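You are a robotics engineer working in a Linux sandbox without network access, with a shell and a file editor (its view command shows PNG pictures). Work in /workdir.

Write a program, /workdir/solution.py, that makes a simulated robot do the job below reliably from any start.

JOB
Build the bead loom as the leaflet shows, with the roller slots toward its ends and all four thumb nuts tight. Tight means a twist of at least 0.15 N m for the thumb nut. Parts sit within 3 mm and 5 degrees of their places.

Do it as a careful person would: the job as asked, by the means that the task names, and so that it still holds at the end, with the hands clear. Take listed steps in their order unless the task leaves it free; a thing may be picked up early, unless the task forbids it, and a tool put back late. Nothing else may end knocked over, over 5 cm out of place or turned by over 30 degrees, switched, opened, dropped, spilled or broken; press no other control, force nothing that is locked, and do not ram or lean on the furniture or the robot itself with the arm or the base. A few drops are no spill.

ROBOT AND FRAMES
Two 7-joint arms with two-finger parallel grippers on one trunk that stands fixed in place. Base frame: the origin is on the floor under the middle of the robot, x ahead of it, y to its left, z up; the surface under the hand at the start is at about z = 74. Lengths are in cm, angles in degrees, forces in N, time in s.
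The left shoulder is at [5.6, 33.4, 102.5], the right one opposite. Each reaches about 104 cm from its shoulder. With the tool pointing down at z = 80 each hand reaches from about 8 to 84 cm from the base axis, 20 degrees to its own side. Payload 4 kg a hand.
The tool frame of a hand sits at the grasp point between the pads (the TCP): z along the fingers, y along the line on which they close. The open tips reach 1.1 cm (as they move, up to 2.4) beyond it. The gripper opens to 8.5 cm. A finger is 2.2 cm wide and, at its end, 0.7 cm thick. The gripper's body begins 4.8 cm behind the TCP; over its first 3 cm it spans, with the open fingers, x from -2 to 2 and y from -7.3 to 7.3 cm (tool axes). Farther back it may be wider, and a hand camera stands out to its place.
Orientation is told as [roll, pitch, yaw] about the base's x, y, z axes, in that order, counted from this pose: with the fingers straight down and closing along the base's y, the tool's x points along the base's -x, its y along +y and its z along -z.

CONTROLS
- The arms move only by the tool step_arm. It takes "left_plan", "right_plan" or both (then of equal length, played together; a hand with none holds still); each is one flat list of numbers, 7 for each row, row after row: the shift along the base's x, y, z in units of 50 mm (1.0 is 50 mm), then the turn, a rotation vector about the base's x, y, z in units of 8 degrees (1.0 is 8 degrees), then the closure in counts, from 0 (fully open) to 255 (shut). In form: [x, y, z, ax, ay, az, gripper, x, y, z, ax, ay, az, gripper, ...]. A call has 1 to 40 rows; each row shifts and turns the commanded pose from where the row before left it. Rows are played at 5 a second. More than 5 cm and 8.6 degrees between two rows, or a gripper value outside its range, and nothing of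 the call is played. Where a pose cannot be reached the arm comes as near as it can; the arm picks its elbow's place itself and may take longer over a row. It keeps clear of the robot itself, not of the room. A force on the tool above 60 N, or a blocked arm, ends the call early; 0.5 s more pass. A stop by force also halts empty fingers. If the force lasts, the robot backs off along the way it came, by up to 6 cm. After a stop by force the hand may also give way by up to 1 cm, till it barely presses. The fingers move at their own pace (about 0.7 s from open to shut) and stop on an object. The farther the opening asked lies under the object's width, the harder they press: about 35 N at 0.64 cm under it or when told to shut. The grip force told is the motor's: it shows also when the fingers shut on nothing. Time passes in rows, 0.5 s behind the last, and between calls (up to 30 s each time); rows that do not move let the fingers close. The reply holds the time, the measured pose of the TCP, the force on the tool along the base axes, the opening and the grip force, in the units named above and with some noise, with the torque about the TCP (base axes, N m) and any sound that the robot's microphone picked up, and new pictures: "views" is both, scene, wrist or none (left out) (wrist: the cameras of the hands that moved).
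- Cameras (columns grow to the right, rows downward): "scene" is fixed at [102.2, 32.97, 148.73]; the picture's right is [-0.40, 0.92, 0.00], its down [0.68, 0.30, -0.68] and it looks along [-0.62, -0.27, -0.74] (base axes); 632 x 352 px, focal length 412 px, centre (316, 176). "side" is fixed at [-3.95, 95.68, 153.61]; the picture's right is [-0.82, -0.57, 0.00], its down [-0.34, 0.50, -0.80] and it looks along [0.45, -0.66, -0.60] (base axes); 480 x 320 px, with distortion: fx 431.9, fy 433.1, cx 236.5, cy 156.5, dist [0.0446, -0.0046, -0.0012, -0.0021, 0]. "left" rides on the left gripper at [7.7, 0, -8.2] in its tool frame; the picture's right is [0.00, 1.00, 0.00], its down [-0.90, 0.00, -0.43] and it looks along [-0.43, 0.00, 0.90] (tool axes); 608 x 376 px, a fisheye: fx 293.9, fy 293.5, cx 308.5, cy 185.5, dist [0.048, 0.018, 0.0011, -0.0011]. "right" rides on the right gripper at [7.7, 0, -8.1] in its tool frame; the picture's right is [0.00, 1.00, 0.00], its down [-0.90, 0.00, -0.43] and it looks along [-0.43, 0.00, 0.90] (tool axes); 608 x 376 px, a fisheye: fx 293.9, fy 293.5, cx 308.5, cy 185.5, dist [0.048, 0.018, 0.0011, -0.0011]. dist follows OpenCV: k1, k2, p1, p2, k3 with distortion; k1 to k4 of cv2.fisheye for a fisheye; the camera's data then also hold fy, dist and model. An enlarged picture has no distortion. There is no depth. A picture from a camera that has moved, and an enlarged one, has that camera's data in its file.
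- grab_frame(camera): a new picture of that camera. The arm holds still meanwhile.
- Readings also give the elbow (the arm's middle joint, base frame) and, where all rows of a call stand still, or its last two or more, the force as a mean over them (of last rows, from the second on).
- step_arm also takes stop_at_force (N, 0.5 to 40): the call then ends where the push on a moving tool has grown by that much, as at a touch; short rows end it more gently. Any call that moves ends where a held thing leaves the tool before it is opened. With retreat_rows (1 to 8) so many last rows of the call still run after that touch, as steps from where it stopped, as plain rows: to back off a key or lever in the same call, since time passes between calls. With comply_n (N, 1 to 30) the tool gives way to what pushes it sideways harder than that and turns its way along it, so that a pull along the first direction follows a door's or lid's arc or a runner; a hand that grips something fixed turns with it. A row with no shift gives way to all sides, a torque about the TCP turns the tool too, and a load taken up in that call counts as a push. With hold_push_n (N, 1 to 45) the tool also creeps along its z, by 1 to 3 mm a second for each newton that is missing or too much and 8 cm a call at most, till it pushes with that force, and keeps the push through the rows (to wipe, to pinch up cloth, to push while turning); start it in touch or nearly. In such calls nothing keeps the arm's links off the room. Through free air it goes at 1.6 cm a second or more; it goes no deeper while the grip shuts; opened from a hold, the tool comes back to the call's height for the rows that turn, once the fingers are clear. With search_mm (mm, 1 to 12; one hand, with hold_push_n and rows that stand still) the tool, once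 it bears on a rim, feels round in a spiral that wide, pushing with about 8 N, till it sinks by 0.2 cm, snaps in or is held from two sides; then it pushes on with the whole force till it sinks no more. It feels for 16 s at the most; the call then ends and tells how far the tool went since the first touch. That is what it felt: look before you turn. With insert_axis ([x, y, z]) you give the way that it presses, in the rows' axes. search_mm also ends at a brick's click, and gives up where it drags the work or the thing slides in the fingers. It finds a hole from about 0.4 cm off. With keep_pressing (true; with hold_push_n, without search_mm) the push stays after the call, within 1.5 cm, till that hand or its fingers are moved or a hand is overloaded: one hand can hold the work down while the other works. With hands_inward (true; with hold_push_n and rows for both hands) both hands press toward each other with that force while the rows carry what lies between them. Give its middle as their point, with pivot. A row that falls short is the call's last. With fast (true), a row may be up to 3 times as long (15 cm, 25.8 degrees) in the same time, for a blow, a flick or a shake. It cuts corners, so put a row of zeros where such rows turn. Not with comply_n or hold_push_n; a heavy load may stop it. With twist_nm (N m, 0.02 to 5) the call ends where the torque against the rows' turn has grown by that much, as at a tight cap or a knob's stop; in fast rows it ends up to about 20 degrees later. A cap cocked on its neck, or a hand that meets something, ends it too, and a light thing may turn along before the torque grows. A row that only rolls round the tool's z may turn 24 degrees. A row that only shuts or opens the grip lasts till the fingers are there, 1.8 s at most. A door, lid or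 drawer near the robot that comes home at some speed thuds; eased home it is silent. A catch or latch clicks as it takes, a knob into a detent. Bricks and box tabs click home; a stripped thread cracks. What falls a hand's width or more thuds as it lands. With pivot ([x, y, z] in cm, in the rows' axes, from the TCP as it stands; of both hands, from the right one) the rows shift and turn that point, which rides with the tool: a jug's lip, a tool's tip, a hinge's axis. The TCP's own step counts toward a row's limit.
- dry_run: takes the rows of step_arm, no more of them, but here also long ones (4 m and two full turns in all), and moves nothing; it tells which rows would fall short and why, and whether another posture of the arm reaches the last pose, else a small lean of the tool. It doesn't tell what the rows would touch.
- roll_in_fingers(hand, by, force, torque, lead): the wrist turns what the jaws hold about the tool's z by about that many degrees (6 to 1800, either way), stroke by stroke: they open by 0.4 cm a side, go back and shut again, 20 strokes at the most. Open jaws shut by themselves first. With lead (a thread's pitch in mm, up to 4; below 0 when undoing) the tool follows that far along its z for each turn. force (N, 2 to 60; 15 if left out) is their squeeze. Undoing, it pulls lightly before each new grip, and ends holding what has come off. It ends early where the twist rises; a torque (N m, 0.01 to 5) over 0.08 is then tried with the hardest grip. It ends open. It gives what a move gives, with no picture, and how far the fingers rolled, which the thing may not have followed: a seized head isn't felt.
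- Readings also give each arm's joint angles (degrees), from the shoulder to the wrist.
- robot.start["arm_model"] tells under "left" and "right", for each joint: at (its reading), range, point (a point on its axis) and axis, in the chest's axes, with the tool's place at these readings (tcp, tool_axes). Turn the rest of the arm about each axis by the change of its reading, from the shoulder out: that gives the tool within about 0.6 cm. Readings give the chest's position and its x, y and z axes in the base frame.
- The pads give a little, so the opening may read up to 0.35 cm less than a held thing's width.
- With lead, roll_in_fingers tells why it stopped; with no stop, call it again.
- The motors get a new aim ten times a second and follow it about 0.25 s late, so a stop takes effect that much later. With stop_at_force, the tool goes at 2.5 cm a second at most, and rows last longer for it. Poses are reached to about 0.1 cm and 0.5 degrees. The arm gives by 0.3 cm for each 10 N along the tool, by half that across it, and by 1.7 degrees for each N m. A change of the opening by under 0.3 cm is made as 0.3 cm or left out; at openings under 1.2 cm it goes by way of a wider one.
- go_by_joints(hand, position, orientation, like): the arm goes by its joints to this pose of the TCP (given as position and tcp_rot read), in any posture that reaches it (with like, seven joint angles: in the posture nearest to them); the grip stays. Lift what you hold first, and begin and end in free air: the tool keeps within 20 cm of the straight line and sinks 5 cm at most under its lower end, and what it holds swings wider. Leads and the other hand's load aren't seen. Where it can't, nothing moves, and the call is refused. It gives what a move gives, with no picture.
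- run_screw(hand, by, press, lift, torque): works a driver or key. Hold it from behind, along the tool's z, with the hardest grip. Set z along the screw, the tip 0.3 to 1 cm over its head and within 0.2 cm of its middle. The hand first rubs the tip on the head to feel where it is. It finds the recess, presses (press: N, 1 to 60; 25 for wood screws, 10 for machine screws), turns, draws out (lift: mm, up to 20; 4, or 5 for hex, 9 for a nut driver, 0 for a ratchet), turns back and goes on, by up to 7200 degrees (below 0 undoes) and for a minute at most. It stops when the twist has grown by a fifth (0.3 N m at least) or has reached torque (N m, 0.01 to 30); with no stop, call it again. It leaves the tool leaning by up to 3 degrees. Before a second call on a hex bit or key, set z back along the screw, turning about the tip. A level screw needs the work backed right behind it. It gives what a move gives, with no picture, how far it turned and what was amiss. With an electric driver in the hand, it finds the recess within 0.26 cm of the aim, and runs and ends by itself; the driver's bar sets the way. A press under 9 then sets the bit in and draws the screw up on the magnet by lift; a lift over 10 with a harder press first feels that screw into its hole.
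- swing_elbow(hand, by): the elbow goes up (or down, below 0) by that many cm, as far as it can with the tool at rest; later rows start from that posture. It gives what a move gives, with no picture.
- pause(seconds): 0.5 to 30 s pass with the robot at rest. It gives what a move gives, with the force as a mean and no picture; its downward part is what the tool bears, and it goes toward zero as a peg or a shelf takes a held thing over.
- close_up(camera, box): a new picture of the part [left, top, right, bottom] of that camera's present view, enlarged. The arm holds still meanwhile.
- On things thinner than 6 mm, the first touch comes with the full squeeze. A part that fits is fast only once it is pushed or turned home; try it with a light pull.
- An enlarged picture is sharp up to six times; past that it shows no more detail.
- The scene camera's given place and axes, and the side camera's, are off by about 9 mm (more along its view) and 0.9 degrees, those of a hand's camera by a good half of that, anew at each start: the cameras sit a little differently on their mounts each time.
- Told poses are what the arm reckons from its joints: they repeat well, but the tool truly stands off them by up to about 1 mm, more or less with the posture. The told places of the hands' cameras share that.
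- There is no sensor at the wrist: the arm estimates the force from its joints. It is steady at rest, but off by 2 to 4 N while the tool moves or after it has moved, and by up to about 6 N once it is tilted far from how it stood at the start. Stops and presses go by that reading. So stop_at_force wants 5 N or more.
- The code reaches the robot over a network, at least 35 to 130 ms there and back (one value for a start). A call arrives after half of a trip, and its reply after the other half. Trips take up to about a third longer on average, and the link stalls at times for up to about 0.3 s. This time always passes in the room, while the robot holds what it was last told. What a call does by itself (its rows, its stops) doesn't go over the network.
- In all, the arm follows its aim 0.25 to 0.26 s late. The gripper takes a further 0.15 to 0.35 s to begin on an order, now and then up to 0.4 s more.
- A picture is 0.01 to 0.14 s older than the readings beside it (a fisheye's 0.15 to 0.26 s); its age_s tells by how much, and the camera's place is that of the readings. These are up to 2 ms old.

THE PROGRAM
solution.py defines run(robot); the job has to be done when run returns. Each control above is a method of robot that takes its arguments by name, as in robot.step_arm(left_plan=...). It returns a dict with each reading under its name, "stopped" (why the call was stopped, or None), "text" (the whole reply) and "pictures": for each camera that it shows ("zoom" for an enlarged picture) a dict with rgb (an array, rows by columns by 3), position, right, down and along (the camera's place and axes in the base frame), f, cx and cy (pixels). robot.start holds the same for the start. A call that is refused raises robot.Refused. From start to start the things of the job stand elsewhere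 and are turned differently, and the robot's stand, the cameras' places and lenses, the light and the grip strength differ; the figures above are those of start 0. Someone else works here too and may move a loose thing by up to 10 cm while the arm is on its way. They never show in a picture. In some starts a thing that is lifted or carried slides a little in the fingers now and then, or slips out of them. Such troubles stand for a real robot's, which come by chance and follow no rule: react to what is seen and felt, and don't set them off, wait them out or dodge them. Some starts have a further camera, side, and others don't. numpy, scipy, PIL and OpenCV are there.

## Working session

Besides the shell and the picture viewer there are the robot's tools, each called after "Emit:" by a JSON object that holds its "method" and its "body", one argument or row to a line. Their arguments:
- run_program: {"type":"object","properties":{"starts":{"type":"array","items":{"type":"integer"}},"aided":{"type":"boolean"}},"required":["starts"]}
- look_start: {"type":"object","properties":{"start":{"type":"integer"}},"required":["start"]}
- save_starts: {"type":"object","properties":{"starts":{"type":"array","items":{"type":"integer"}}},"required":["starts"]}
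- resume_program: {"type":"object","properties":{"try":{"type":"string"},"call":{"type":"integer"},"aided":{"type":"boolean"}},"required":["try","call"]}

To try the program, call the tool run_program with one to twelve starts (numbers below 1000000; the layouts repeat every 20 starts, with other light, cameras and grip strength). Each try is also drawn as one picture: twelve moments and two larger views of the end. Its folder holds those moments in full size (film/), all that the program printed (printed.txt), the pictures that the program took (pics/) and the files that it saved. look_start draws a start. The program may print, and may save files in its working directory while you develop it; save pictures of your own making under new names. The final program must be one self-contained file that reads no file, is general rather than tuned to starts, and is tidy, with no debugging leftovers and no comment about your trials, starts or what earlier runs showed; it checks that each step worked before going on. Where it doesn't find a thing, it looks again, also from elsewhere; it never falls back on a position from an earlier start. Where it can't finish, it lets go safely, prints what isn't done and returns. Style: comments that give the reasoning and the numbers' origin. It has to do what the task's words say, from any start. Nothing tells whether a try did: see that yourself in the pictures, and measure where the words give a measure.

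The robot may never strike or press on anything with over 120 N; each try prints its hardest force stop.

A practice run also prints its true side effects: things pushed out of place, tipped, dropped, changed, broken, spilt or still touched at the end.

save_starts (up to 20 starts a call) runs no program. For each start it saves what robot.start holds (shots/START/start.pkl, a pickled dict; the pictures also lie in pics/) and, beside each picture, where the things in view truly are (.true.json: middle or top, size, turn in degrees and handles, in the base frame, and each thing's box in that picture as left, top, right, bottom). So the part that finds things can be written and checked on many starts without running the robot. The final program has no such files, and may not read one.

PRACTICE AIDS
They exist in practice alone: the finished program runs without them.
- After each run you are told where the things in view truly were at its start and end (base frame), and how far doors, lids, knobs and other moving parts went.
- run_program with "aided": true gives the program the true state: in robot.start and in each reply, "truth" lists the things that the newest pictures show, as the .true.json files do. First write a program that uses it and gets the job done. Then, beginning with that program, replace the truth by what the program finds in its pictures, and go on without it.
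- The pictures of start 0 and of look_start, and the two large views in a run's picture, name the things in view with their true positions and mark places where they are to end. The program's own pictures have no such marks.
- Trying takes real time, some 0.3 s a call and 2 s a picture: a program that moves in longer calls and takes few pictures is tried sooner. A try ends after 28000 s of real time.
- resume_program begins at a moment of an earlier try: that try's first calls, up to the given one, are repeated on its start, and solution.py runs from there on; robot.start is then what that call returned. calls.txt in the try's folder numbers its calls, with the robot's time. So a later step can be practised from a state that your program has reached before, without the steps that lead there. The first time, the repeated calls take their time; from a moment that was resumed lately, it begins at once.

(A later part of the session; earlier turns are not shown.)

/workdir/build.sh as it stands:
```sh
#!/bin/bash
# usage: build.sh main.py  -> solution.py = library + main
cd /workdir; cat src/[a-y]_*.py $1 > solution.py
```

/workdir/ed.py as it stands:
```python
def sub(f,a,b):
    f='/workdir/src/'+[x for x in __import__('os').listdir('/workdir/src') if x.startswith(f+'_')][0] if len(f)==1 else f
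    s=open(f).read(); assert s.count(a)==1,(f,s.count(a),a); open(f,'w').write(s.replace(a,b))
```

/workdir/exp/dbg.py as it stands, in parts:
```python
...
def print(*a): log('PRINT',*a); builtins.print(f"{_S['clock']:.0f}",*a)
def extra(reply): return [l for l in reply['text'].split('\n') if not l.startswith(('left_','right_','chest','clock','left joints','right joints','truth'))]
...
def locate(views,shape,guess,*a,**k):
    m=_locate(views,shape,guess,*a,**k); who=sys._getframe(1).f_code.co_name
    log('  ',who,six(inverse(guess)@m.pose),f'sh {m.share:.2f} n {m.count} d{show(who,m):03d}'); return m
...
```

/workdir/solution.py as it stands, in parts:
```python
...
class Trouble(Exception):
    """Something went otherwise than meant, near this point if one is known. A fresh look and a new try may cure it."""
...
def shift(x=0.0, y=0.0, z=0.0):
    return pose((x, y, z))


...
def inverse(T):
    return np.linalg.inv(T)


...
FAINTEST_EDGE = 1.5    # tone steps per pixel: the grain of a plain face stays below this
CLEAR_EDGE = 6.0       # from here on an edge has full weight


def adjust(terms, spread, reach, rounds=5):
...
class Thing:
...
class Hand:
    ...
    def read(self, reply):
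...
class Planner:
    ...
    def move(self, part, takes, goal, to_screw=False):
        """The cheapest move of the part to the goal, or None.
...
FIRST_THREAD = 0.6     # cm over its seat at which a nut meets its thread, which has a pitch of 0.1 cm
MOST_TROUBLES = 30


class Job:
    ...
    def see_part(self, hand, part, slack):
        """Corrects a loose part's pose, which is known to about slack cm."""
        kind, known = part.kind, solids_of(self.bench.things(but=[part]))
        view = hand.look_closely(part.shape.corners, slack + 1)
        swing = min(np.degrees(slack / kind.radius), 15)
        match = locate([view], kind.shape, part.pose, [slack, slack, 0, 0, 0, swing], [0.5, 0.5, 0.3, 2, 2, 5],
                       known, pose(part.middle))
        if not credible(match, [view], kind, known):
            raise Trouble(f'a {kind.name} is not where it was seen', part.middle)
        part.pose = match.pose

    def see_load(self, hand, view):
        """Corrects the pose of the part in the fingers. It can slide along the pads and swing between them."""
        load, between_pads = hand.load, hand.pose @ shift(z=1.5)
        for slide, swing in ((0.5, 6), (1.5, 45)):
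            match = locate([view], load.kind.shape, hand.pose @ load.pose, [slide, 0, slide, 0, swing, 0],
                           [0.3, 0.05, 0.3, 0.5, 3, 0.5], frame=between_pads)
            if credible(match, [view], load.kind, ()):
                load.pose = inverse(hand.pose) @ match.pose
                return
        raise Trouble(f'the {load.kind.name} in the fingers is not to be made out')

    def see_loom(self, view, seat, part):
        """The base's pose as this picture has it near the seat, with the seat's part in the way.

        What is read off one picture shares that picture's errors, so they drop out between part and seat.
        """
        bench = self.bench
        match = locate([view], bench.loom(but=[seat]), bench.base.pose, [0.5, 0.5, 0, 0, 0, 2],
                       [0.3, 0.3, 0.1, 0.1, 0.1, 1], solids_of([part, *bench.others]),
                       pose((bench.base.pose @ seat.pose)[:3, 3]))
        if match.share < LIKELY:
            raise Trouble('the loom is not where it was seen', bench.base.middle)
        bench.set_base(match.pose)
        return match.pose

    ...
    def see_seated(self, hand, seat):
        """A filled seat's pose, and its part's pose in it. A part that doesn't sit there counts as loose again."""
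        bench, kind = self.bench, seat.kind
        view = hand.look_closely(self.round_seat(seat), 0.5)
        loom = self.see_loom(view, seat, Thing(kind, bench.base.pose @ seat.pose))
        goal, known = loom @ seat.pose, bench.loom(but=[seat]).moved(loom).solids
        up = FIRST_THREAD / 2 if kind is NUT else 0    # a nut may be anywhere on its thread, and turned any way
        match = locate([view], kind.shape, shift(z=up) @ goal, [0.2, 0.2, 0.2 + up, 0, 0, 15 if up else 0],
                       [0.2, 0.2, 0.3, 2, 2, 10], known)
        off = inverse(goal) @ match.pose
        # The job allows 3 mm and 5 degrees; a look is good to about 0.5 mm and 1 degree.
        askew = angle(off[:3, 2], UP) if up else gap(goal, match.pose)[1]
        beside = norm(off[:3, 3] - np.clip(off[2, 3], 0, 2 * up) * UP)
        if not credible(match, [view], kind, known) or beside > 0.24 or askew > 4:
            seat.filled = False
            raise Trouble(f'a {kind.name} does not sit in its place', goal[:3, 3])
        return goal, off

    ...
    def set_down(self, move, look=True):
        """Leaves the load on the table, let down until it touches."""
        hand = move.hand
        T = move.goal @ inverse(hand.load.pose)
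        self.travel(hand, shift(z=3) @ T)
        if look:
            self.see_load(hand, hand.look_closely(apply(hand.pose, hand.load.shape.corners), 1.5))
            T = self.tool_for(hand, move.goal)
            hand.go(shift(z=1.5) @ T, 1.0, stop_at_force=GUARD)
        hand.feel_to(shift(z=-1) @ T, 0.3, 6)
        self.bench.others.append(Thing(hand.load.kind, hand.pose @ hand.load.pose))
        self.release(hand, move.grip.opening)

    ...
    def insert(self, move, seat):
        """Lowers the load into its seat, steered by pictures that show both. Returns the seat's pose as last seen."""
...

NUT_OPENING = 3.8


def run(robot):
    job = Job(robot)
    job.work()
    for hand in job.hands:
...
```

```bash
cd /workdir; cat src/f_search.py src/g_plan.py
```

```text
# ---------------------------------------------------------------------------
# Finding things on the table
# ---------------------------------------------------------------------------

NEAR, FAR, SIDE = 12.0, 100.0, 70.0    # the part of the room that is mapped: a little more than the hands reach


def lattice(step, z):
    x, y = np.meshgrid(np.arange(NEAR, FAR, step), np.arange(-SIDE, SIDE, step), indexing='ij')
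    return np.dstack([x, y, np.full(x.shape, z)])


class Table:
    """The table's height and outline. The floor has the colour of wood, so parts are sought on the table alone."""
    DEPTH = 60.0    # its far edge doesn't show: another table of the same grey stands against it

    def __init__(self, views, z):
        self.z = z
        points = lattice(1.0, z)
        grey = other = 0
        for view in views:
            flat = points.reshape(-1, 3)
            seen, shown = view.sees(flat), view.shows('grey', flat)
            grey, other = grey + (seen & shown), other + (seen & ~shown)
        # Grey things off the table's plane fall on another place in each view, and are outvoted.
        bare = (grey > 2 * other).reshape(points.shape[:2]).astype(np.uint8)
        self.bare = cv2.morphologyEx(bare, cv2.MORPH_OPEN, np.ones((3, 3), np.uint8))
        # The table stands square to the robot: its near edge is the first row that is grey over half a metre.
        rows = np.flatnonzero(self.bare.sum(1) > 50)
        if not len(rows):
            raise Trouble('the table is not in view')
        columns = np.flatnonzero(self.bare[rows[0]:rows[0] + 12].sum(0) >= 6)
        self.low = points[rows[0], columns[0], :2]
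        self.high = points[rows[0], columns[-1], :2] + [self.DEPTH, 0]

    def holds(self, points, margin=0.0):
        return ((points[..., :2] >= self.low + margin) & (points[..., :2] <= self.high - margin)).all(-1)


class Relief:
    """The height of the things over each spot of the table, every thing grown by a margin.

    A hand that is clear of the relief can also come and go straight up.
    """
    CELL = 0.2

    def __init__(self, z, things, margin=0.0):
        self.heights = np.full((int((FAR - NEAR) / self.CELL), int(2 * SIDE / self.CELL)), z, np.float32)
        for thing in things:
            shape = thing.kind.bulk.moved(thing.pose) if margin else thing.shape
            i, j = np.transpose(self.cells(np.array([shape.corners.min(0) - margin, shape.corners.max(0) + margin])))
            rows, columns = np.mgrid[i[0]:j[0] + 1, i[1]:j[1] + 1]
            spots = np.dstack([rows, columns]) * self.CELL + [NEAR, -SIDE]
            for planes in shape.solids:
                rise = np.where(np.abs(planes[:, 2]) < 1e-6, 1e-6, planes[:, 2])
                bounds = (planes[:, 3] + margin - spots @ planes[:, :2].T) / rise
                top, bottom = bounds[..., rise > 0].min(2), bounds[..., rise < 0].max(2)
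                self.heights[rows, columns] = np.maximum(self.heights[rows, columns], np.where(top >= bottom, top, z))

    def cells(self, points):
        cells = np.rint((points[..., :2] - [NEAR, -SIDE]) / self.CELL).astype(int)
        return tuple(np.clip(cells[..., k], 0, self.heights.shape[k] - 1) for k in (0, 1))

    def under(self, points):
        return self.heights[self.cells(points)]

    def clearance(self, points):
        return float((points[..., 2] - self.under(points)).min())


def watching(views, thing, known):
    """The three nearest views that show a good part of the thing's place."""
    marks = apply(thing.pose, thing.kind.marks)
    return sorted((v for v in views if v.sees(marks, known).mean() > 0.3), key=lambda v: norm(v.eye - marks[0]))[:3]


def confirm(views, guess, known, reach):
    """The fit of a thing within reach of the guess, or None unless most of its outline and colour show there."""
    views = watching(views, guess, known)
    if not views:
        return None
    spread = [1, 1, 0.4, 3, 3, 8] if guess.kind.holds else [1.5, 1.5, 0.4, 0.3, 0.3, 4]    # a part may lie tilted
    match = refine(views, guess.kind.shape, guess.pose, spread, reach, known, pose(guess.middle))
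    marks = apply(match.pose, guess.kind.marks)
    colours = np.concatenate([v.shows(guess.kind.colour, marks)[v.sees(marks, known)] for v in views])
    return match if match.likely and len(colours) and colours.mean() > 0.45 else None


def hunches(view, kind, rests, spots, known, step):
    """Poses at which one picture shows both the kind's colour and its edges: rows of (score, rest's number, pose).

    spots are the places, on whatever would bear it, over which the thing's middle may lie.
    """
    found = []
    for number, (rest, _, yaws) in enumerate(rests):
        middle = apply(rest, kind.marks[0])
        centred = shift(*-middle) @ rest
        seeds = spots + middle[2] * UP
        beside = [(0, 0, 0), *oblong((-0.45, 0.45), (-0.45, 0.45), 0)]    # the middle itself may glint
        seeds = seeds[view.shows(kind.colour, seeds[:, None] + beside).any(1)]
        seeds = seeds[view.sees(seeds, known)]
        # The outline changes little over a tile, so it is worked out once for each.
        tiles = np.floor(seeds[:, :2] / max(8, kind.radius)) @ [1000, 1]
        for yaw in np.arange(*yaws, min(15, np.degrees(1.5 * step / kind.radius))):
            lying = turn(z=yaw) @ centred
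            likely = view.shows(kind.colour, seeds[:, None] + apply(lying, kind.marks)).mean(1) >= 0.55
            for tile in np.unique(tiles[likely]):
                group = seeds[likely & (tiles == tile)]
                anchor = group[len(group) // 2]
                moves = np.tile(np.eye(4), (len(group), 1, 1))
                moves[:, :3, 3] = group - anchor
                means, count = support(view, kind.shape, pose(anchor) @ lying, moves, step / 2, known)
                scores = means * min(1.0, count / (12 * kind.radius)) ** 0.5    # a scrap of outline fits anywhere
                found += [(scores[i], number, pose(group[i]) @ lying) for i in np.argsort(-scores)[:6]]
    return found


def hunt(views, kind, rests, table, things, wanted, within=None):
    """Up to wanted things of a kind, the surest first, that are not among the known things.

    within is a (point, radius) that narrows the search.
    """
    step = 0.35 if kind.holds else 0.7
    spots = lattice(step, table.z).reshape(-1, 3)
    spots = spots[table.holds(spots, -3)]
    if within is not None:
        spots = spots[np.linalg.norm(spots[:, :2] - within[0][:2], axis=1) < within[1]]
    if kind.holds:
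        spots[:, 2] = Relief(table.z, [t for t in things if t.kind in (BASE, RACK, REST)]).under(spots)
    known = solids_of(things)
    # Each spot is left to the three cameras that were nearest to it.
    ranks = np.array([np.linalg.norm(spots - view.eye, axis=1) for view in views]).argsort(0).argsort(0)
    guesses = [h for view, rank in zip(views, ranks) for h in hunches(view, kind, rests, spots[rank < 3], known, step)]

    fits, tried = [], []
    for _, number, T in sorted(guesses, key=lambda h: -h[0]):
        guess = Thing(kind, T)
        alike = [t for n, t in tried if n == number and norm((t.middle - guess.middle)[:2]) < 0.6 * kind.radius + 0.5]
        if len(alike) >= 3 or any(norm(t.middle - guess.middle) < 3 * step and gap(t.pose, T)[1] < 20 for t in alike):
            continue
        tried.append((number, guess))
        fits.append(confirm(views, guess, known, 2 * step))
        if len(tried) >= 6 * wanted + 4 * len(rests):
            break

    new = []
    for match in sorted(filter(None, fits), key=lambda m: -m.evidence):
        thing = Thing(kind, match.pose, match.evidence)
        if len(new) < wanted and not any(overlap(thing, other) for other in things + new):
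            new.append(thing)
    return new


def overlap(thing, other):
    """Whether one's marks lie inside the other, which two real things can't."""
    return any(b.shape.contains(apply(a.pose, a.kind.marks), 0.1).mean() > 0.3
               for a, b in ((thing, other), (other, thing)))


class Bench:
    """What is known to be on the table: the base with its filled seats, and the other things."""

    def __init__(self, table):
        self.table, self.base, self.seats, self.others, self.in_hand = table, None, seats(), [], None

    def things(self, but=()):
        built = [Thing(s.kind, self.base.pose @ s.pose) for s in self.seats if s.filled and s not in but]
        return [t for t in [self.base, *self.others] if t and t not in but] + built

    def loom(self, but=()):
        """What is built so far, in the base's frame. Only the cheeks add edges: the other parts have too much play."""
        return sum(((s.kind.shape if s.kind is CHEEK else s.kind.shape.only_solids()).moved(s.pose)
                    for s in self.seats if s.filled and s not in but), BASE.shape)

    def of_kind(self, kind):
        return [thing for thing in self.others if thing.kind is kind]

    def missing(self, kind):
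        needed = sum(s.kind is kind and not s.filled for s in self.seats) if kind.holds else 1
        return max(needed - len(self.of_kind(kind)) - (self.in_hand is kind), 0)

    def set_base(self, T):
        """The base lies flat on the table, whatever a fit says. Its ends are alike, so it keeps the nearer heading."""
        yaw = bearing(T[:3, 0])
        if self.base and abs(wrap(yaw - bearing(self.base.pose[:3, 0]))) > 90:
            yaw += 180
        self.base = Thing(BASE, shift(*T[:2, 3], self.table.z) @ turn(z=yaw))

    def find_base(self, views):
        """Fits the loom where it was, or else seeks it all over the table.

        That is done in each view by itself, since cameras that aren't calibrated yet disagree by a centimetre or two.
        """
        known = solids_of(self.others)
        near = watching(views, self.base, known) if self.base else []
        match = near and refine(near, self.loom(), self.base.pose, [1, 1, 0.3, 0.3, 0.3, 3], 0.6, known)
        if match and match.likely:
            return self.set_base(match.pose)
        found = [thing for view in views for thing in hunt([view], BASE, BASE.rests, self.table, [], 1)]
        if not found:
            raise Trouble('the base is not to be seen')
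        self.set_base(max(found, key=lambda thing: thing.evidence).pose)

    def find_in_rack(self, views):
        """The rack has four slots across it, 5.6 cm apart. Cheeks in it hide each other, so all count as blocking."""
        for rack in self.of_kind(RACK):
            slots = [Thing(CHEEK, rack.pose @ shift(x, 0, 1.75) @ turn(z=90)) for x in (-8.4, -2.8, 2.8, 8.4)]
            empty = [slot for slot in slots if not any(overlap(slot, cheek) for cheek in self.of_kind(CHEEK))]
            for slot in empty:
                known = solids_of([t for t in self.things() if t.kind is not CHEEK] + [s for s in slots if s is not slot])
                fits = [confirm(views, Thing(CHEEK, slot.pose @ turn(z=yaw)), known, 0.5) for yaw in (0, 180)]
                if any(fits) and self.missing(CHEEK):
                    self.others.append(Thing(CHEEK, max(filter(None, fits), key=lambda m: m.share).pose))

    def take_stock(self, views, within=None):
        """Checks that the things are where they were and seeks the missing ones, all over or within (point, radius)."""
        def concerned(thing):
            return within is None or norm((thing.middle - within[0])[:2]) < within[1] and thing.kind is not LEAFLET
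        if not self.base or concerned(self.base):
            self.find_base(views)
        gone = []
        for thing in list(filter(concerned, self.others)):
            known = solids_of(self.things(but=[thing]))
            match = confirm(views, thing, known, 0.6)
            if match:
                thing.pose = match.pose
            elif watching(views, thing, known):
                self.others.remove(thing)
                gone.append(thing)
        for kind in (LEAFLET, RACK, REST):
            if self.missing(kind):    # one that isn't found again still has to be kept clear of
                self.others += (hunt(views, kind, kind.rests, self.table, self.things(), 1, within)
                                or [thing for thing in gone if thing.kind is kind])
        self.find_in_rack(views)
        # Parts that lie the right way up are sought first: once known, they can't be taken for fallen ones.
        for fallen, kind in product((False, True), (COMB, ROLLER, NUT, CHEEK)):
            if self.missing(kind):
                rests = [rest for rest in kind.rests if (rest[1] > 0) == fallen]
                self.others += hunt(views, kind, rests, self.table, self.things(), self.missing(kind), within)


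# ---------------------------------------------------------------------------
# Choosing how to take a part and where to put it
# ---------------------------------------------------------------------------

TOUCH = 0.15       # cm that the hand keeps from everything: about what the things' places are good to
COMFORT = 0.6      # cm that it likes to keep
MOST_LEAN = 58     # degrees; a quarter turn of a part takes 55 one way and 35 on the camera's side


class Grip:
    """The tool's pose in a part's frame, the point and width that the pads take, and the opening round it."""

    def __init__(self, T, point, width, opening, cost):
        self.pose, self.point, self.width, self.opening, self.cost = T, point, width, opening, cost

    def skin(self, part_pose):
        return apply(part_pose @ self.pose, skin(self.opening, self.width))

    def raised(self, part_pose, lift):
        """The same grip higher up on a part at this pose, or None if the pads would then miss their point."""
        T = shift(*(lift * part_pose[2, :3])) @ self.pose
        x, _, z = apply(inverse(T), self.point)
        if abs(x) < 0.9 and z < tip_reach(self.width) - 0.02:
            return Grip(T, self.point, self.width, self.opening, self.cost + 2 * lift)
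        return None


@lru_cache(None)
def grips_of(kind):
    """All grips of a kind: each hold from every side, in steps of 5 degrees about the line on which the pads close."""
    grips = {}
    for (point, axis, width, past), twin, sign in product(kind.holds, kind.twins, (1, -1)):
        across = unit(np.cross(axis, UP if abs(axis[2]) < 0.5 else X))
        start = twin @ pose(point, np.column_stack([across, sign * axis, np.cross(across, sign * axis)]))
        # A grip far from the middle lets the part swing; one across the wide way leaves the fingers little room.
        cost = 0.4 * norm(np.subtract(point, kind.marks[0])[:2]) + (1.5 if width > 5 else 0)
        for about, (spare, extra) in product(range(0, 360, 5), ((1.2, 0), (0.6, 3))):
            T = start @ turn(y=about) @ shift(z=past - tip_reach(width))
            grips[(*np.round(T[:3].ravel(), 2), spare)] = Grip(T, start[:3, 3], width, width + spare, cost + extra)
    return list(grips.values())


class Move:
    """One hand's way to take a part with a grip and leave it at a goal pose."""

    def __init__(self, hand, part, grip, goal, cost):
        self.hand, self.part, self.grip, self.goal, self.cost = hand, part, grip, goal, cost


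class Planner:
    """Plans for one part, with everything else where the bench has it."""

    def __init__(self, bench, part, hands, failures):
        self.bench, self.kind, self.hands, self.failures = bench, part.kind, hands, failures
        self.things = bench.things(but=[part])
        self.hard = Relief(bench.table.z + TOUCH, self.things, TOUCH)
        self.soft = Relief(bench.table.z, self.things, COMFORT)

    def effort(self, hand, tools):
        """What tool poses cost, counting the way down to them and the like poses that have failed before."""
        lean = lean_of(tools)
        cost = hand.strain(tools) + hand.strain(shift(z=10) @ tools) + (lean / 25) ** 2 + lean / 50
        for side, T in self.failures:
            cost += 6 * (side == hand.side) * ((np.linalg.norm(tools[:, :3, 3] - T[:3, 3], axis=1) < 1.5)
                                               & (np.abs(tools[:, :3, :3] - T[:3, :3]).max((1, 2)) < 0.2))
        return np.where(lean < MOST_LEAN, cost, np.inf)

    def clear(self, grip, T):
        """The grip, raised as far as the things round a part at T need, and what their nearness costs."""
        lift = -self.hard.clearance(grip.skin(T))
        grip = grip.raised(T, lift + 0.01) if lift > 0 else grip
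        if not grip:
            return None, np.inf
        return grip, 2.0 * (self.soft.clearance(grip.skin(T)) < 0)

    def takes(self, part):
        """For each hand the grips with which it can take the part, with their costs."""
        grips = grips_of(self.kind)
        tools = part.pose @ np.array([grip.pose for grip in grips])
        efforts = {hand: self.effort(hand, tools) for hand in self.hands}
        takes = {hand: [] for hand in self.hands}
        for i in np.flatnonzero(np.isfinite(np.min(list(efforts.values()), axis=0))):
            grip, crowding = self.clear(grips[i], part.pose)
            if grip and not self.kind.shape.contains(grip.skin(np.eye(4)), TOUCH).any():
                for hand in self.hands:
                    takes[hand].append((grip, efforts[hand][i] + crowding))
        return {hand: found for hand, found in takes.items() if found}

    def move(self, part, takes, goal, to_screw=False):
        """The cheapest move of the part to the goal, or None.

        A nut that is to be screwed on has to be held from straight above, with the wrist wound back.
        """
        options = []
        for (hand, found), twin in product(takes.items(), self.kind.twins):
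            tools = goal @ twin @ np.array([grip.pose for grip, _ in found])
            costs = self.effort(hand, tools) + [grip.cost + cost for grip, cost in found]
            if to_screw:
                costs += np.where(lean_of(tools) < 3, np.abs(hand.winding(tools) - wound_back(hand)) / 30, np.inf)
            options += [(costs[i], hand, *found[i], goal @ twin) for i in np.flatnonzero(np.isfinite(costs))]
        best = None
        for cost, hand, grip, _, T in sorted(options, key=lambda option: option[0]):
            if best and cost >= best.cost:
                break
            final, crowding = self.clear(grip, T)
            if final and self.hard.clearance(final.skin(part.pose)) >= 0:
                cost += crowding + final.cost - grip.cost
                if not best or cost < best.cost:
                    best = Move(hand, part, final, T, cost)
        return best

    def free_spots(self):
        """Bare places of the table with room all round, those in front of the robot first."""
        table = self.bench.table
        spots = lattice(1.0, table.z)
        free = (table.bare > 0) & table.holds(spots, 2) & (self.soft.under(spots) <= table.z + 0.01)
        room = cv2.distanceTransform(free.astype(np.uint8), cv2.DIST_L2, 5)
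        worth = np.minimum(room, 8) - 0.2 * np.linalg.norm(spots[..., :2] - [48, 0], axis=2)
        worth[room < self.kind.radius / 2 + 1.5] = -np.inf
        for _ in range(12):
            spot = spots.reshape(-1, 3)[worth.argmax()]
            if np.isfinite(worth.max()):
                yield spot
            worth[np.linalg.norm(spots - spot, axis=2) < 6] = -np.inf

    def set_downs(self, part, takes, spot, most_flips):
        """The moves that leave the part on this spot, at most so many flips from the way it is built in."""
        moves = []
        for rest, flips, yaws in self.kind.rests:
            lowest = apply(rest, self.kind.shape.corners)[:, 2].min()
            for yaw in range(*yaws, 30) if flips <= most_flips and abs(lowest) < 0.05 else ():
                goal = pose(spot) @ turn(z=yaw) @ shift(*-apply(rest, self.kind.marks[0])[:2]) @ rest
                if self.soft.under(apply(goal, self.kind.shape.corners)).max() <= spot[2] + 0.01:
                    moves.append(self.move(part, takes, goal))
        return sorted(filter(None, moves), key=lambda move: move.cost)

    def stopover(self, part, takes, goal):
        """A move that sets the part down where a new grip gets it to the goal, or a flip nearer to that."""
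        for spot in self.free_spots():
            for move in self.set_downs(part, takes, spot, max(self.kind.flips(part.pose) - 1, 0))[:3]:
                there = Thing(self.kind, move.goal)
                if self.kind.flips(there.pose) or self.move(there, self.takes(there), goal, self.kind is NUT):
                    return move
        return None


STROKE = 240    # degrees that a nut is turned in one grip: eight flats, and 60 clear of the wrist's stop at both ends


def wound_back(hand):
    """The winding at which a clockwise stroke begins."""
    return 180 + hand.sign * STROKE / 2
```

```bash
cd /workdir; cat exp/dbg.py; cat summ.py; cat mont.py; cat truth.py
```

```text
# ======== development wrappers ========
import pickle, builtins, time, traceback, sys
_LOG=open('log.txt','w'); _N=[0]; _S=dict(clock=0,calls=0,truth=[],t0=time.time(),where='')
np.set_printoptions(precision=2,suppress=True,linewidth=200)
def log(*a): builtins.print(f"{_S['clock']:6.0f} #{_S['calls']}",*a,file=_LOG,flush=True)
def print(*a): log('PRINT',*a); builtins.print(f"{_S['clock']:.0f}",*a)
def extra(reply): return [l for l in reply['text'].split('\n') if not l.startswith(('left_','right_','chest','clock','left joints','right joints','truth'))]
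def show(name,*ms):
    ims={}
    for m in ms:
      for o in (m.outlines if hasattr(m,'outlines') else m):
        im=ims.setdefault(id(o.view),o.view.rgb[:,:,::-1].copy()); off,w=o.match(2)
        for p,k,ww in zip(o.pixels,off,w):
            cv2.circle(im,(int(p[0]*16),int(p[1]*16)),14,(0,255,0) if ww>0 and abs(k)<1.25 else (0,0,255),-1,cv2.LINE_AA,4)
    for im in ims.values():
        cv2.imwrite(f'd{_N[0]:03d}_{name}.jpg',im,[cv2.IMWRITE_JPEG_QUALITY,80]); _N[0]+=1
    return _N[0]-1
def six(T): return np.r_[T[:3,3],Rotation.from_matrix(T[:3,:3]).as_rotvec(degrees=True)]
class Budget(BaseException): pass
class Proxy:
    def __init__(s,r): s._r=r; s.start=r.start; s.Refused=r.Refused
    def __getattr__(s,n):
        f=getattr(s._r,n)
        def call(**k):
            _S['calls']+=1
            if _S['calls']>_S.get('most',2500) or time.time()-_S['t0']>_S.get('secs',4000): raise Budget()
            r=f(**k)
            _S['clock']=r.get('clock',_S['clock'])
            if r.get('truth'): _S['truth']=r['truth']
            if n in('step_arm','dry_run'):
                e=[l[:170] for l in extra(r) if 'every row is in reach' not in l]
                if e:
                    sd='left' if 'left_plan' in k else 'right'
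                    log('   ',n,{a:b for a,b in k.items() if 'plan' not in a},e,r.get(sd+'_position'),r.get(sd+'_contact_force'),r.get(sd+'_grip_width'))
            return r
        return call
_locate=locate
def locate(views,shape,guess,*a,**k):
    m=_locate(views,shape,guess,*a,**k); who=sys._getframe(1).f_code.co_name
    log('  ',who,six(inverse(guess)@m.pose),f'sh {m.share:.2f} n {m.count} d{show(who,m):03d}'); return m
def _trace(cls,name,after=None):
    f=getattr(cls,name)
    def g(self,*a,**k):
        def d(x):
            if isinstance(x,Hand): return x.side
            if isinstance(x,Move): return f'{x.hand.side} {x.part.kind.name} {x.part.middle}>{x.goal[:3,3]} cost {x.cost:.1f} lean {lean_of(x.part.pose@x.grip.pose):.0f}/{lean_of(x.goal@x.grip.pose):.0f} wind {x.hand.winding(x.part.pose@x.grip.pose):.0f}/{x.hand.winding(x.goal@x.grip.pose):.0f} open {x.grip.opening:.1f}'
            if isinstance(x,Seat): return f'{x.kind.name}@{x.pose[:2,3]}'
            if isinstance(x,Kind): return x.name
            if isinstance(x,np.ndarray) and x.size==3: return x
            return ''
        log(name,*map(d,a)); t=time.time(); r=f(self,*a,**k)
        if after: after(self,r,*a)
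        return r
    setattr(cls,name,g)
def _stock(b,r,*a):
    log('  base',six(b.base.pose),'table',b.table.low,b.table.high,round(b.table.z,2))
    for t in b.others: log('    ',t.kind.name,t.middle,f'yaw {bearing(t.pose[:3,0]):.0f} tilt {angle(t.pose[:3,2],UP):.0f}')
    pickle.dump([dict(pic=v.picture,pose=v.pose,blockers=v.blockers) for v in a[0]],open(f"stock{_S['calls']:04d}.pkl",'wb'))
for _n in('find_table','survey','look_round','take','set_down','put_aside','insert','start_nut','tighten','finish'): _trace(Job,_n)
_trace(Job,'calibrate',lambda s,r,h: log('  camera',six(h.camera),'base',six(s.bench.base.pose)))
_trace(Job,'see_seated',lambda s,r,h,seat: log('  seated',six(r[1])))
_trace(Bench,'take_stock',_stock)
_sp=Job.see_part
def see_part(s,h,p,k): _sp(s,h,p,k); log('      part',p.middle,f'tilt {angle(p.pose[:3,2],UP):.1f}')
Job.see_part=see_part
_run=run
def run(robot):
    try: (main if 'main' in globals() else _run)(Proxy(robot))
    except Budget: print('BUDGET')
    except Exception: log(traceback.format_exc()); builtins.print(traceback.format_exc()[-600:])
    log('real',round(time.time()-_S['t0']))
import sys,re,glob,numpy as np
for run in sys.argv[1:]:
  for d in sorted(glob.glob(f'/workdir/runs/{run}*')):
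    try: L=open(d+'/log.txt').read().split('\n')
    except: continue
    sh={}
    for l in L:
        m=re.search(r'(see_\w+|calibrate) \[.*sh ([\d.]+)',l)
        if m: sh.setdefault(m[1],[]).append(float(m[2]))
    print(d.split('/')[-1],L[-2].strip(),{k:(min(v),round(float(np.median(v)),2),len(v)) for k,v in sh.items()})
    for l in L:
        if 'PRINT' in l or 'Error' in l or ('step_arm' in l and 'FORCE' not in l and 'TWIST' not in l) or 'dry_run' in l or ("'stop_at_force': 10" in l): print('    ',l.strip()[:260])
import cv2,sys,numpy as np
def mont(ims,cols,size=None,names=None):
    out=[]
    for i,im in enumerate(ims):
        if size: 
            s=size/max(im.shape[:2]); im=cv2.resize(im,None,fx=s,fy=s,interpolation=cv2.INTER_AREA if s<1 else cv2.INTER_CUBIC)
        out.append(im.copy())
    H=max(i.shape[0] for i in out); W=max(i.shape[1] for i in out)
    out=[cv2.copyMakeBorder(i,0,H-i.shape[0],0,W-i.shape[1],cv2.BORDER_CONSTANT) for i in out]
    if names:
        for im,n in zip(out,names): cv2.putText(im,str(n),(4,16),0,0.5,(0,255,255),1)
    while len(out)%cols: out.append(np.zeros_like(out[0]))
    return np.vstack([np.hstack(out[i:i+cols]) for i in range(0,len(out),cols)])
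if __name__=='__main__':
    cols=int(sys.argv[1]); size=int(sys.argv[2]); fs=sys.argv[3:]
    cv2.imwrite('/workdir/tmp/m.png',mont([cv2.imread(f) for f in fs],cols,size or None,[f.split('/')[-1] for f in fs]))
import json,glob,pickle,numpy as np
def truth(i):
    out={}
    for f in glob.glob(f'/workdir/shots/{i}/pics/*.true.json'):
        for t in json.load(open(f))['things']:
            out[(t['name'],tuple(t['centre']))]=t
    return list(out.values())
if __name__=='__main__':
    names=set()
    for i in range(20):
        s=pickle.load(open(f'shots/{i}/start.pkl','rb')); T=truth(i); names|={t['name'] for t in T}
        g=lambda n:[(t['centre'][0],t['centre'][1],t['yaw']) for t in T if t['name']==n]
        print(i,np.round(s['left_position']),np.round(s['right_position']),'base',g('loom base'),'leaf',g('leaflet'),'rack',g('cheek rack'),len(T))
    print(names)
    print({k:(np.round(v,1).tolist() if k!='x' else v) for k,v in s['arm_model']['left'].items()})
```

```bash
cd /workdir; cat > tmp/e1.py <<'EOF'
import sys; sys.path.insert(0,'/workdir')
from ed import sub
sub('b',"CLEAR_EDGE = 6.0       # from here on an edge has full weight\n","CLEAR_EDGE = 6.0       # from here on an edge has full weight\nLIKELY = 0.6           # a real thing shows at least this share of its edges\n")
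sub('h',"        if not credible(match, [view], kind, known):\n            raise Trouble(f'a {kind.name} is not where","        if not match.likely:\n            raise Trouble(f'a {kind.name} is not where")
sub('h',"if not credible(match, [view], kind, known) or beside","if not match.likely or beside")
sub('h',"        if match.share < LIKELY:\n            raise Trouble('the loom","        if not match.likely:\n            raise Trouble('the loom")
sub('h','''        load, between_pads = hand.load, hand.pose @ shift(z=1.5)
        for slide, swing in ((0.5, 6), (1.5, 45)):
            match = locate([view], load.kind.shape, hand.pose @ load.pose, [slide, 0, slide, 0, swing, 0],
                           [0.3, 0.05, 0.3, 0.5, 3, 0.5], frame=between_pads)
            if credible(match, [view], load.kind, ()):
                load.pose = inverse(hand.pose) @ match.pose
                return
        raise Trouble(f'the {load.kind.name} in the fingers is not to be made out')
''','''        load, between_pads, fits = hand.load, hand.pose @ shift(z=1.5), []
        for slide, swing in ((0.5, 6), (2.0, 10), (1.5, 45)):
            fits.append(locate([view], load.kind.shape, hand.pose @ load.pose, [slide, 0, slide, 0, swing, 0],
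                               [0.3, 0.05, 0.3, 0.5, 3, 0.5], frame=between_pads))
            if fits[-1].share > 0.85:
                break
        match = max(fits, key=lambda fit: fit.evidence)
        if not match.likely:
            raise Trouble(f'the {load.kind.name} in the fingers is not to be made out')
        load.pose = inverse(hand.pose) @ match.pose
''')
sub('h',"self.bench.others.append(Thing(hand.load.kind, hand.pose @ hand.load.pose))","self.bench.others.append(Thing(hand.load.kind, move.goal))")
sub('h',"\n\nNUT_OPENING = 3.8\n\n\ndef run","\n\ndef run")
sub('h',"MOST_TROUBLES = 30\n","NUT_OPENING = 3.8      # the fingers turn freely round a nut's corners (2.7 cm) and still clear the roller\nMOST_TROUBLES = 30\n")
D='/workdir/exp/dbg.py'
sub(D,"off,w=o.match(2)","W=int(round(max(.05*o.scale,2))); off,w=o.match(W)")
sub(D,"abs(k)<1.25","abs(k)<.65*W")
sub(D,"e=[l[:170] for l in extra(r)","e=[l.replace('the force on the tool changed by as much as was asked','FORCE').replace('the torque grew by the amount asked','TWIST').split('; the commanded')[0][:170] for l in extra(r)")
sub(D,"_run=run\n","MOST_TROUBLES=8\n_run=run\n")
EOF
python3 tmp/e1.py && ./build.sh "exp/dbg.py" && python3 -m pyflakes solution.py 2>/dev/null | head; python3 -c "import ast;ast.parse(open('solution.py').read())"; cd tmp && python3 -c "
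import sys; sys.path.insert(0,'/workdir'); import solution; print(solution.LIKELY)"; grep -n credible /workdir/solution.py
```

```text
0.6
```

Emit:
{"method": "run_program", "body": {
  "starts": [0,5,3,9,1,2],
  "aided": true
}}

```text
start 0: the program ran to its end; ended at 1171 s after 629 calls; force stops 0; side effects: none; picture: runs/019_start0/film.png
truly, at the start (base frame, cm): loom base middle [59.2, 7.7, 75.0], turned 90.0 degrees; loom cheek middle [44.1, 31.5, 79.0], turned -98.0 degrees; loom cheek middle [49.6, 30.7, 79.0], turned -98.0 degrees; loom cheek middle [55.2, 29.9, 79.0], turned -98.0 degrees; loom cheek middle [60.7, 29.2, 79.0], turned -98.0 degrees; warp roller middle [61.8, -12.9, 75.8], turned -85.0 degrees; warp comb middle [40.7, 8.0, 74.9], turned -61.0 degrees; warp roller middle [54.4, -29.1, 75.2], turned -160.0 degrees; warp comb middle [44.7, -13.4, 74.9], turned 78.0 degrees; thumb nut middle [51.8, 38.8, 75.0], turned -146.0 degrees; thumb nut middle [69.4, 15.9, 75.0], turned 61.0 degrees; thumb nut middle [45.6, -4.4, 75.0], turned -65.0 degrees; thumb nut middle [69.1, 6.8, 75.0], turned 139.0 degrees; cheek rack middle [52.4, 30.3, 74.8], turned -98.0 degrees; roller rest middle [62.1, -15.9, 74.5], turned -85.0 degrees
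truly, at the end (base frame, cm): loom base middle [59.2, 7.7, 75.0], turned 90.0 degrees; loom cheek middle [63.2, -3.1, 79.3], turned -91.0 degrees; loom cheek middle [55.2, -3.1, 79.3], turned -90.0 degrees; loom cheek middle [55.2, 18.5, 79.3], turned 89.0 degrees; loom cheek middle [63.2, 18.5, 79.3], turned 89.0 degrees; warp roller middle [59.1, 20.0, 80.0], turned 90.0 degrees; warp comb middle [59.2, -1.4, 82.9], turned -90.0 degrees; warp roller middle [59.3, -4.6, 80.0], turned 89.0 degrees; warp comb middle [59.2, 16.9, 82.9], turned 91.0 degrees; thumb nut middle [63.2, 16.9, 84.1], turned -47.0 degrees; thumb nut middle [55.2, 16.9, 84.1], turned 137.0 degrees; thumb nut middle [63.3, -1.5, 84.1], turned 49.0 degrees; thumb nut middle [69.8, 8.6, 75.4], turned 161.0 degrees; cheek rack middle [52.4, 30.3, 74.8], turned -98.0 degrees
887 Trouble: a thumb nut slipped out of the fingers.
1106 Trouble: a thumb nut slipped out of the fingers.
1114 Trouble: no thumb nut lies so that it can be taken.
1130 Trouble: no thumb nut lies so that it can be taken.
1139 Trouble: no thumb nut lies so that it can be taken.
1148 Trouble: no thumb nut lies so that it can be taken.
1157 Trouble: no thumb nut lies so that it can be taken.
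1166 Trouble: no thumb nut lies so that it can be taken.
1171 Not done: thumb nut.

start 5: the program ran to its end; ended at 1289 s after 678 calls; force stops 0; side effects: none; picture: runs/019_start5/film.png
truly, at the start (base frame, cm): loom base middle [59.0, -0.8, 75.0], turned -113.0 degrees; loom cheek middle [49.7, 24.3, 79.0], turned -87.0 degrees; loom cheek middle [55.3, 24.6, 79.0], turned -87.0 degrees; loom cheek middle [60.9, 24.9, 79.0], turned -87.0 degrees; loom cheek middle [66.5, 25.2, 79.0], turned -87.0 degrees; warp roller middle [54.0, -38.0, 75.2], turned 62.0 degrees; warp comb middle [42.5, -19.2, 74.9], turned 11.0 degrees; warp roller middle [79.8, -31.5, 75.2], turned 44.0 degrees; warp comb middle [40.4, -32.5, 74.9], turned -176.0 degrees; thumb nut middle [39.4, 11.9, 75.0], turned 66.0 degrees; thumb nut middle [41.0, 20.9, 75.0], turned -169.0 degrees; thumb nut middle [36.7, -8.2, 75.0], turned -98.0 degrees; thumb nut middle [43.9, -9.6, 75.0], turned -7.0 degrees; cheek rack middle [58.1, 24.7, 74.8], turned -87.0 degrees; roller rest middle [62.0, -26.5, 74.5], turned -90.0 degrees; leaflet middle [82.9, -1.0, 87.3], turned -90.0 degrees
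truly, at the end (base frame, cm): loom base middle [59.2, -1.1, 75.0], turned -112.0 degrees; loom cheek middle [58.9, -12.6, 79.3], turned -113.0 degrees; loom cheek middle [51.4, -9.7, 79.3], turned -112.0 degrees; loom cheek middle [66.9, 7.5, 79.3], turned 67.0 degrees; loom cheek middle [59.5, 10.4, 79.3], turned 68.0 degrees; warp roller middle [54.7, -12.7, 80.0], turned -111.0 degrees; warp comb middle [62.5, 7.4, 82.9], turned 68.0 degrees; warp roller middle [63.7, 10.4, 80.0], turned 67.0 degrees; warp comb middle [55.8, -9.7, 82.9], turned 68.0 degrees; thumb nut middle [52.0, -8.2, 84.1], turned 49.0 degrees; thumb nut middle [59.5, -11.1, 84.1], turned -160.0 degrees; thumb nut middle [66.3, 6.0, 84.1], turned -4.0 degrees; thumb nut middle [58.9, 8.9, 84.1], turned 151.0 degrees; cheek rack middle [58.1, 24.7, 74.8], turned -87.0 degrees; roller rest middle [62.0, -26.5, 74.5], turned -90.0 degrees
1289 The loom is built and its four nuts are tight.

start 3: the program ran to its end; ended at 304 s after 138 calls; force stops 0; side effects: none; picture: runs/019_start3/film.png
truly, at the start (base frame, cm): loom base middle [46.5, 4.0, 75.0], turned -90.0 degrees; loom cheek middle [35.7, 33.4, 79.0], turned -86.0 degrees; loom cheek middle [41.3, 33.7, 79.0], turned -86.0 degrees; loom cheek middle [46.9, 34.1, 79.0], turned -86.0 degrees; loom cheek middle [52.5, 34.5, 79.0], turned -86.0 degrees; warp roller middle [55.7, -1.1, 75.2], turned -3.0 degrees; warp comb middle [31.8, -14.0, 74.9], turned -3.0 degrees; warp roller middle [48.2, -37.2, 75.2], turned -106.0 degrees; warp comb middle [33.2, -31.8, 74.9], turned 156.0 degrees; thumb nut middle [39.4, -15.8, 75.0], turned -101.0 degrees; thumb nut middle [34.5, 6.9, 75.0], turned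 61.0 degrees; thumb nut middle [32.7, -4.4, 75.0], turned 37.0 degrees; thumb nut middle [26.8, -3.5, 75.0], turned -145.0 degrees; roller rest middle [52.0, -21.5, 74.5], turned -90.0 degrees; leaflet middle [69.7, 12.9, 87.3], turned -89.0 degrees; cheek rack middle [44.1, 33.9, 74.8], turned -86.0 degrees
truly, at the end (base frame, cm): loom base middle [46.5, 4.0, 75.0], turned -90.0 degrees; loom cheek middle [35.7, 33.4, 79.0], turned -86.0 degrees; loom cheek middle [41.3, 33.7, 79.0], turned -86.0 degrees; loom cheek middle [31.6, 43.9, 74.7], turned -129.0 degrees; loom cheek middle [50.5, -6.9, 79.3], turned -90.0 degrees; warp roller middle [55.7, -1.1, 75.2], turned -3.0 degrees; warp comb middle [31.8, -14.0, 74.9], turned -3.0 degrees; warp roller middle [48.2, -37.2, 75.2], turned -106.0 degrees; warp comb middle [33.2, -31.8, 74.9], turned 156.0 degrees; thumb nut middle [39.4, -15.8, 75.0], turned -101.0 degrees; thumb nut middle [34.5, 6.9, 75.0], turned 61.0 degrees; thumb nut middle [32.7, -4.4, 75.0], turned 37.0 degrees; thumb nut middle [26.8, -3.5, 75.0], turned -145.0 degrees; cheek rack middle [44.1, 33.9, 74.8], turned -86.0 degrees; roller rest middle [52.0, -21.5, 74.5], turned -90.0 degrees
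182 Trouble: the cheek has shifted too far in the fingers.
190 Trouble: the left hand fell short (stopped in row 8 (left hand): the force on the tool changed by as much as was asked; the commanded pose now lies on the row's line, as far along as the tool got).
208 Trouble: the left hand fell short (stopped in row 9 (left hand): the force on the tool changed by as much as was asked; the commanded pose now lies on the row's line, as far along as the tool got).
226 Trouble: the left hand fell short (stopped in row 8 (left hand): the force on the tool changed by as much as was asked; the commanded pose now lies on the row's line, as far along as the tool got).
245 Trouble: the left hand fell short (stopped in row 8 (left hand): the force on the tool changed by as much as was asked; the commanded pose now lies on the row's line, as far along as the tool got).
263 Trouble: the left hand fell short (stopped in row 8 (left hand): the force on the tool changed by as much as was asked; the commanded pose now lies on the row's line, as far along as the tool got).
281 Trouble: the left hand fell short (stopped in row 8 (left hand): the force on the tool changed by as much as was asked; the commanded pose now lies on the row's line, as far along as the tool got).
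299 Trouble: the left hand fell short (stopped in row 8 (left hand): the force on the tool changed by as much as was asked; the commanded pose now lies on the row's line, as far along as the tool got).
on.py", line 1318, in park
    self.travel(hand, spot)
    ~~~~~~~~~~~^^^^^^^^^^^^
  File "solution.py", line 1310, in travel
    hand.follow(way(hand.aim, over, hand.spin(hand.aim, over), 3.0 if hand.load else 4.0))
    ~~~~~~~~~~~^^^^^^^^^^^^^^^^^^^^^^^^^^^^^^^^^^^^^^^^^^^^^^^^^^^^^^^^^^^^^^^^^^^^^^^^^^^
  File "solution.py", line 816, in follow
    stopped = self.play(rows_through([self.aim, *poses]) + [STILL], **options)
  File "solution.py", line 807, in play
    raise Trouble(f'a {name} slipped out of the fingers', self.pose[:3, 3])
<run_path>.Trouble: a cheek slipped out of the fingers

start 9: the program ran to its end; ended at 1454 s after 790 calls; force stops 0; side effects: none; picture: runs/019_start9/film.png
truly, at the start (base frame, cm): loom base middle [44.0, 12.2, 75.0], turned 98.0 degrees; loom cheek middle [43.0, 39.0, 79.0], turned -100.0 degrees; loom cheek middle [48.5, 38.0, 79.0], turned -100.0 degrees; loom cheek middle [54.0, 36.9, 79.0], turned -100.0 degrees; loom cheek middle [59.5, 35.9, 79.0], turned -100.0 degrees; warp roller middle [36.1, -29.7, 75.2], turned 93.0 degrees; warp comb middle [56.5, -28.4, 74.9], turned -100.0 degrees; warp roller middle [37.0, -13.9, 75.2], turned -90.0 degrees; warp comb middle [31.2, -7.8, 74.9], turned -73.0 degrees; thumb nut middle [30.7, 35.3, 75.0], turned -41.0 degrees; thumb nut middle [29.1, 21.7, 75.0], turned 113.0 degrees; thumb nut middle [56.2, 8.8, 75.0], turned -113.0 degrees; thumb nut middle [30.1, 2.5, 75.0], turned 143.0 degrees; cheek rack middle [51.3, 37.4, 74.8], turned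 -100.0 degrees; roller rest middle [52.0, -16.5, 74.5], turned -90.0 degrees; thread spool middle [77.0, 49.0, 76.2], turned 180.0 degrees
truly, at the end (base frame, cm): loom base middle [44.0, 12.3, 75.0], turned 97.0 degrees; loom cheek middle [49.4, 2.1, 79.3], turned -83.0 degrees; loom cheek middle [38.7, 22.5, 79.3], turned 97.0 degrees; loom cheek middle [41.5, 1.1, 79.3], turned -83.0 degrees; loom cheek middle [46.6, 23.6, 79.3], turned 96.0 degrees; warp roller middle [45.6, 0.0, 80.0], turned 97.0 degrees; warp comb middle [45.3, 3.1, 82.9], turned 98.0 degrees; warp roller middle [42.4, 24.5, 80.0], turned -82.0 degrees; warp comb middle [42.8, 21.4, 82.9], turned 98.0 degrees; thumb nut middle [46.8, 22.0, 84.1], turned 84.0 degrees; thumb nut middle [39.0, 20.9, 84.1], turned -16.0 degrees; thumb nut middle [41.3, 2.7, 84.1], turned -110.0 degrees; thumb nut middle [49.2, 3.7, 84.1], turned -128.0 degrees; cheek rack middle [51.3, 37.4, 74.8], turned -100.0 degrees; roller rest middle [52.0, -16.5, 74.5], turned -90.0 degrees
1454 The loom is built and its four nuts are tight.

start 1: the program ran to its end; ended at 1442 s after 752 calls; force stops 0; side effects: none; picture: runs/019_start1/film.png
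truly, at the start (base frame, cm): loom base middle [62.2, 1.3, 75.0], turned -100.0 degrees; loom cheek middle [51.2, 31.5, 79.0], turned -106.0 degrees; loom cheek middle [56.5, 30.0, 79.0], turned -106.0 degrees; loom cheek middle [61.9, 28.4, 79.0], turned -106.0 degrees; loom cheek middle [67.3, 26.8, 79.0], turned -106.0 degrees; warp roller middle [72.0, -22.4, 75.8], turned -9.0 degrees; warp comb middle [48.0, -18.9, 74.9], turned -36.0 degrees; warp roller middle [69.9, -37.4, 75.5], turned 172.0 degrees; warp comb middle [54.5, -41.1, 74.9], turned -168.0 degrees; thumb nut middle [48.1, -7.1, 75.0], turned -22.0 degrees; thumb nut middle [74.6, 22.5, 75.0], turned 129.0 degrees; thumb nut middle [74.3, -4.1, 75.0], turned -163.0 degrees; thumb nut middle [44.3, -29.6, 75.0], turned -171.0 degrees; cheek rack middle [59.2, 29.2, 74.8], turned -106.0 degrees; roller rest middle [67.0, -26.5, 74.5], turned -90.0 degrees
truly, at the end (base frame, cm): loom base middle [62.1, 1.3, 75.0], turned -100.0 degrees; loom cheek middle [68.0, 11.2, 79.3], turned 79.0 degrees; loom cheek middle [60.1, 12.6, 79.3], turned 79.0 degrees; loom cheek middle [64.2, -10.1, 79.3], turned -101.0 degrees; loom cheek middle [56.3, -8.7, 79.3], turned -100.0 degrees; warp roller middle [60.0, -11.0, 80.0], turned -99.0 degrees; warp comb middle [63.7, 10.4, 82.9], turned 81.0 degrees; warp roller middle [64.2, 13.4, 80.0], turned -100.0 degrees; warp comb middle [60.5, -7.8, 82.9], turned 81.0 degrees; thumb nut middle [56.6, -7.1, 84.1], turned -12.0 degrees; thumb nut middle [59.8, 11.0, 84.1], turned -172.0 degrees; thumb nut middle [67.7, 9.6, 84.1], turned -140.0 degrees; thumb nut middle [64.5, -8.5, 84.1], turned -87.0 degrees; cheek rack middle [59.2, 29.2, 74.8], turned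 -106.0 degrees
1442 The loom is built and its four nuts are tight.

start 2: the program ran to its end; ended at 1252 s after 676 calls; force stops 0; side effects: none; picture: runs/019_start2/film.png
truly, at the start (base frame, cm): loom base middle [51.5, 9.0, 75.0], turned -90.0 degrees; loom cheek middle [48.2, 37.1, 79.0], turned -88.0 degrees; loom cheek middle [53.7, 37.3, 79.0], turned -88.0 degrees; loom cheek middle [59.3, 37.6, 79.0], turned -88.0 degrees; loom cheek middle [64.9, 37.8, 79.0], turned -88.0 degrees; warp roller middle [38.6, 7.3, 75.2], turned 157.0 degrees; warp comb middle [39.5, -5.6, 74.9], turned 21.0 degrees; warp roller middle [50.1, -31.1, 75.2], turned -127.0 degrees; warp comb middle [38.0, -23.5, 74.9], turned 86.0 degrees; thumb nut middle [31.3, 2.4, 75.0], turned 126.0 degrees; thumb nut middle [49.3, 28.1, 75.0], turned 139.0 degrees; thumb nut middle [39.5, 23.0, 75.0], turned 123.0 degrees; thumb nut middle [61.7, 7.8, 75.0], turned 39.0 degrees; roller rest middle [56.0, -19.0, 74.5], turned -99.0 degrees; cheek rack middle [56.5, 37.5, 74.8], turned -88.0 degrees; leaflet middle [76.2, 7.7, 87.3], turned -90.0 degrees
truly, at the end (base frame, cm): loom base middle [51.4, 9.0, 75.0], turned -90.0 degrees; loom cheek middle [55.5, 19.8, 79.3], turned 89.0 degrees; loom cheek middle [47.5, 19.8, 79.3], turned 89.0 degrees; loom cheek middle [55.4, -1.8, 79.3], turned -91.0 degrees; loom cheek middle [47.4, -1.8, 79.3], turned -90.0 degrees; warp roller middle [51.4, 21.4, 80.0], turned -90.0 degrees; warp comb middle [51.4, -0.2, 82.9], turned -89.0 degrees; warp roller middle [51.4, -3.3, 80.0], turned 90.0 degrees; warp comb middle [51.5, 18.3, 82.9], turned -90.0 degrees; thumb nut middle [47.4, -0.2, 84.1],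 turned 78.0 degrees; thumb nut middle [55.4, 18.2, 84.1], turned 81.0 degrees; thumb nut middle [55.4, -0.2, 84.1], turned -139.0 degrees; thumb nut middle [47.5, 18.2, 84.1], turned -104.0 degrees; cheek rack middle [56.5, 37.5, 74.8], turned -88.0 degrees; roller rest middle [56.0, -19.0, 74.5], turned -99.0 degrees
193 Trouble: the left arm has no posture for the grip that was meant.
193 Trouble: the left arm has no posture for the grip that was meant.
193 Trouble: the left arm has no posture for the grip that was meant.
193 Trouble: the left arm has no posture for the grip that was meant.
231 Trouble: the left arm has no posture for the grip that was meant.
327 Trouble: the left hand fell short (out of reach).
336 Trouble: the left arm has no posture for the grip that was meant.
1252 The loom is built and its four nuts are tight.
```

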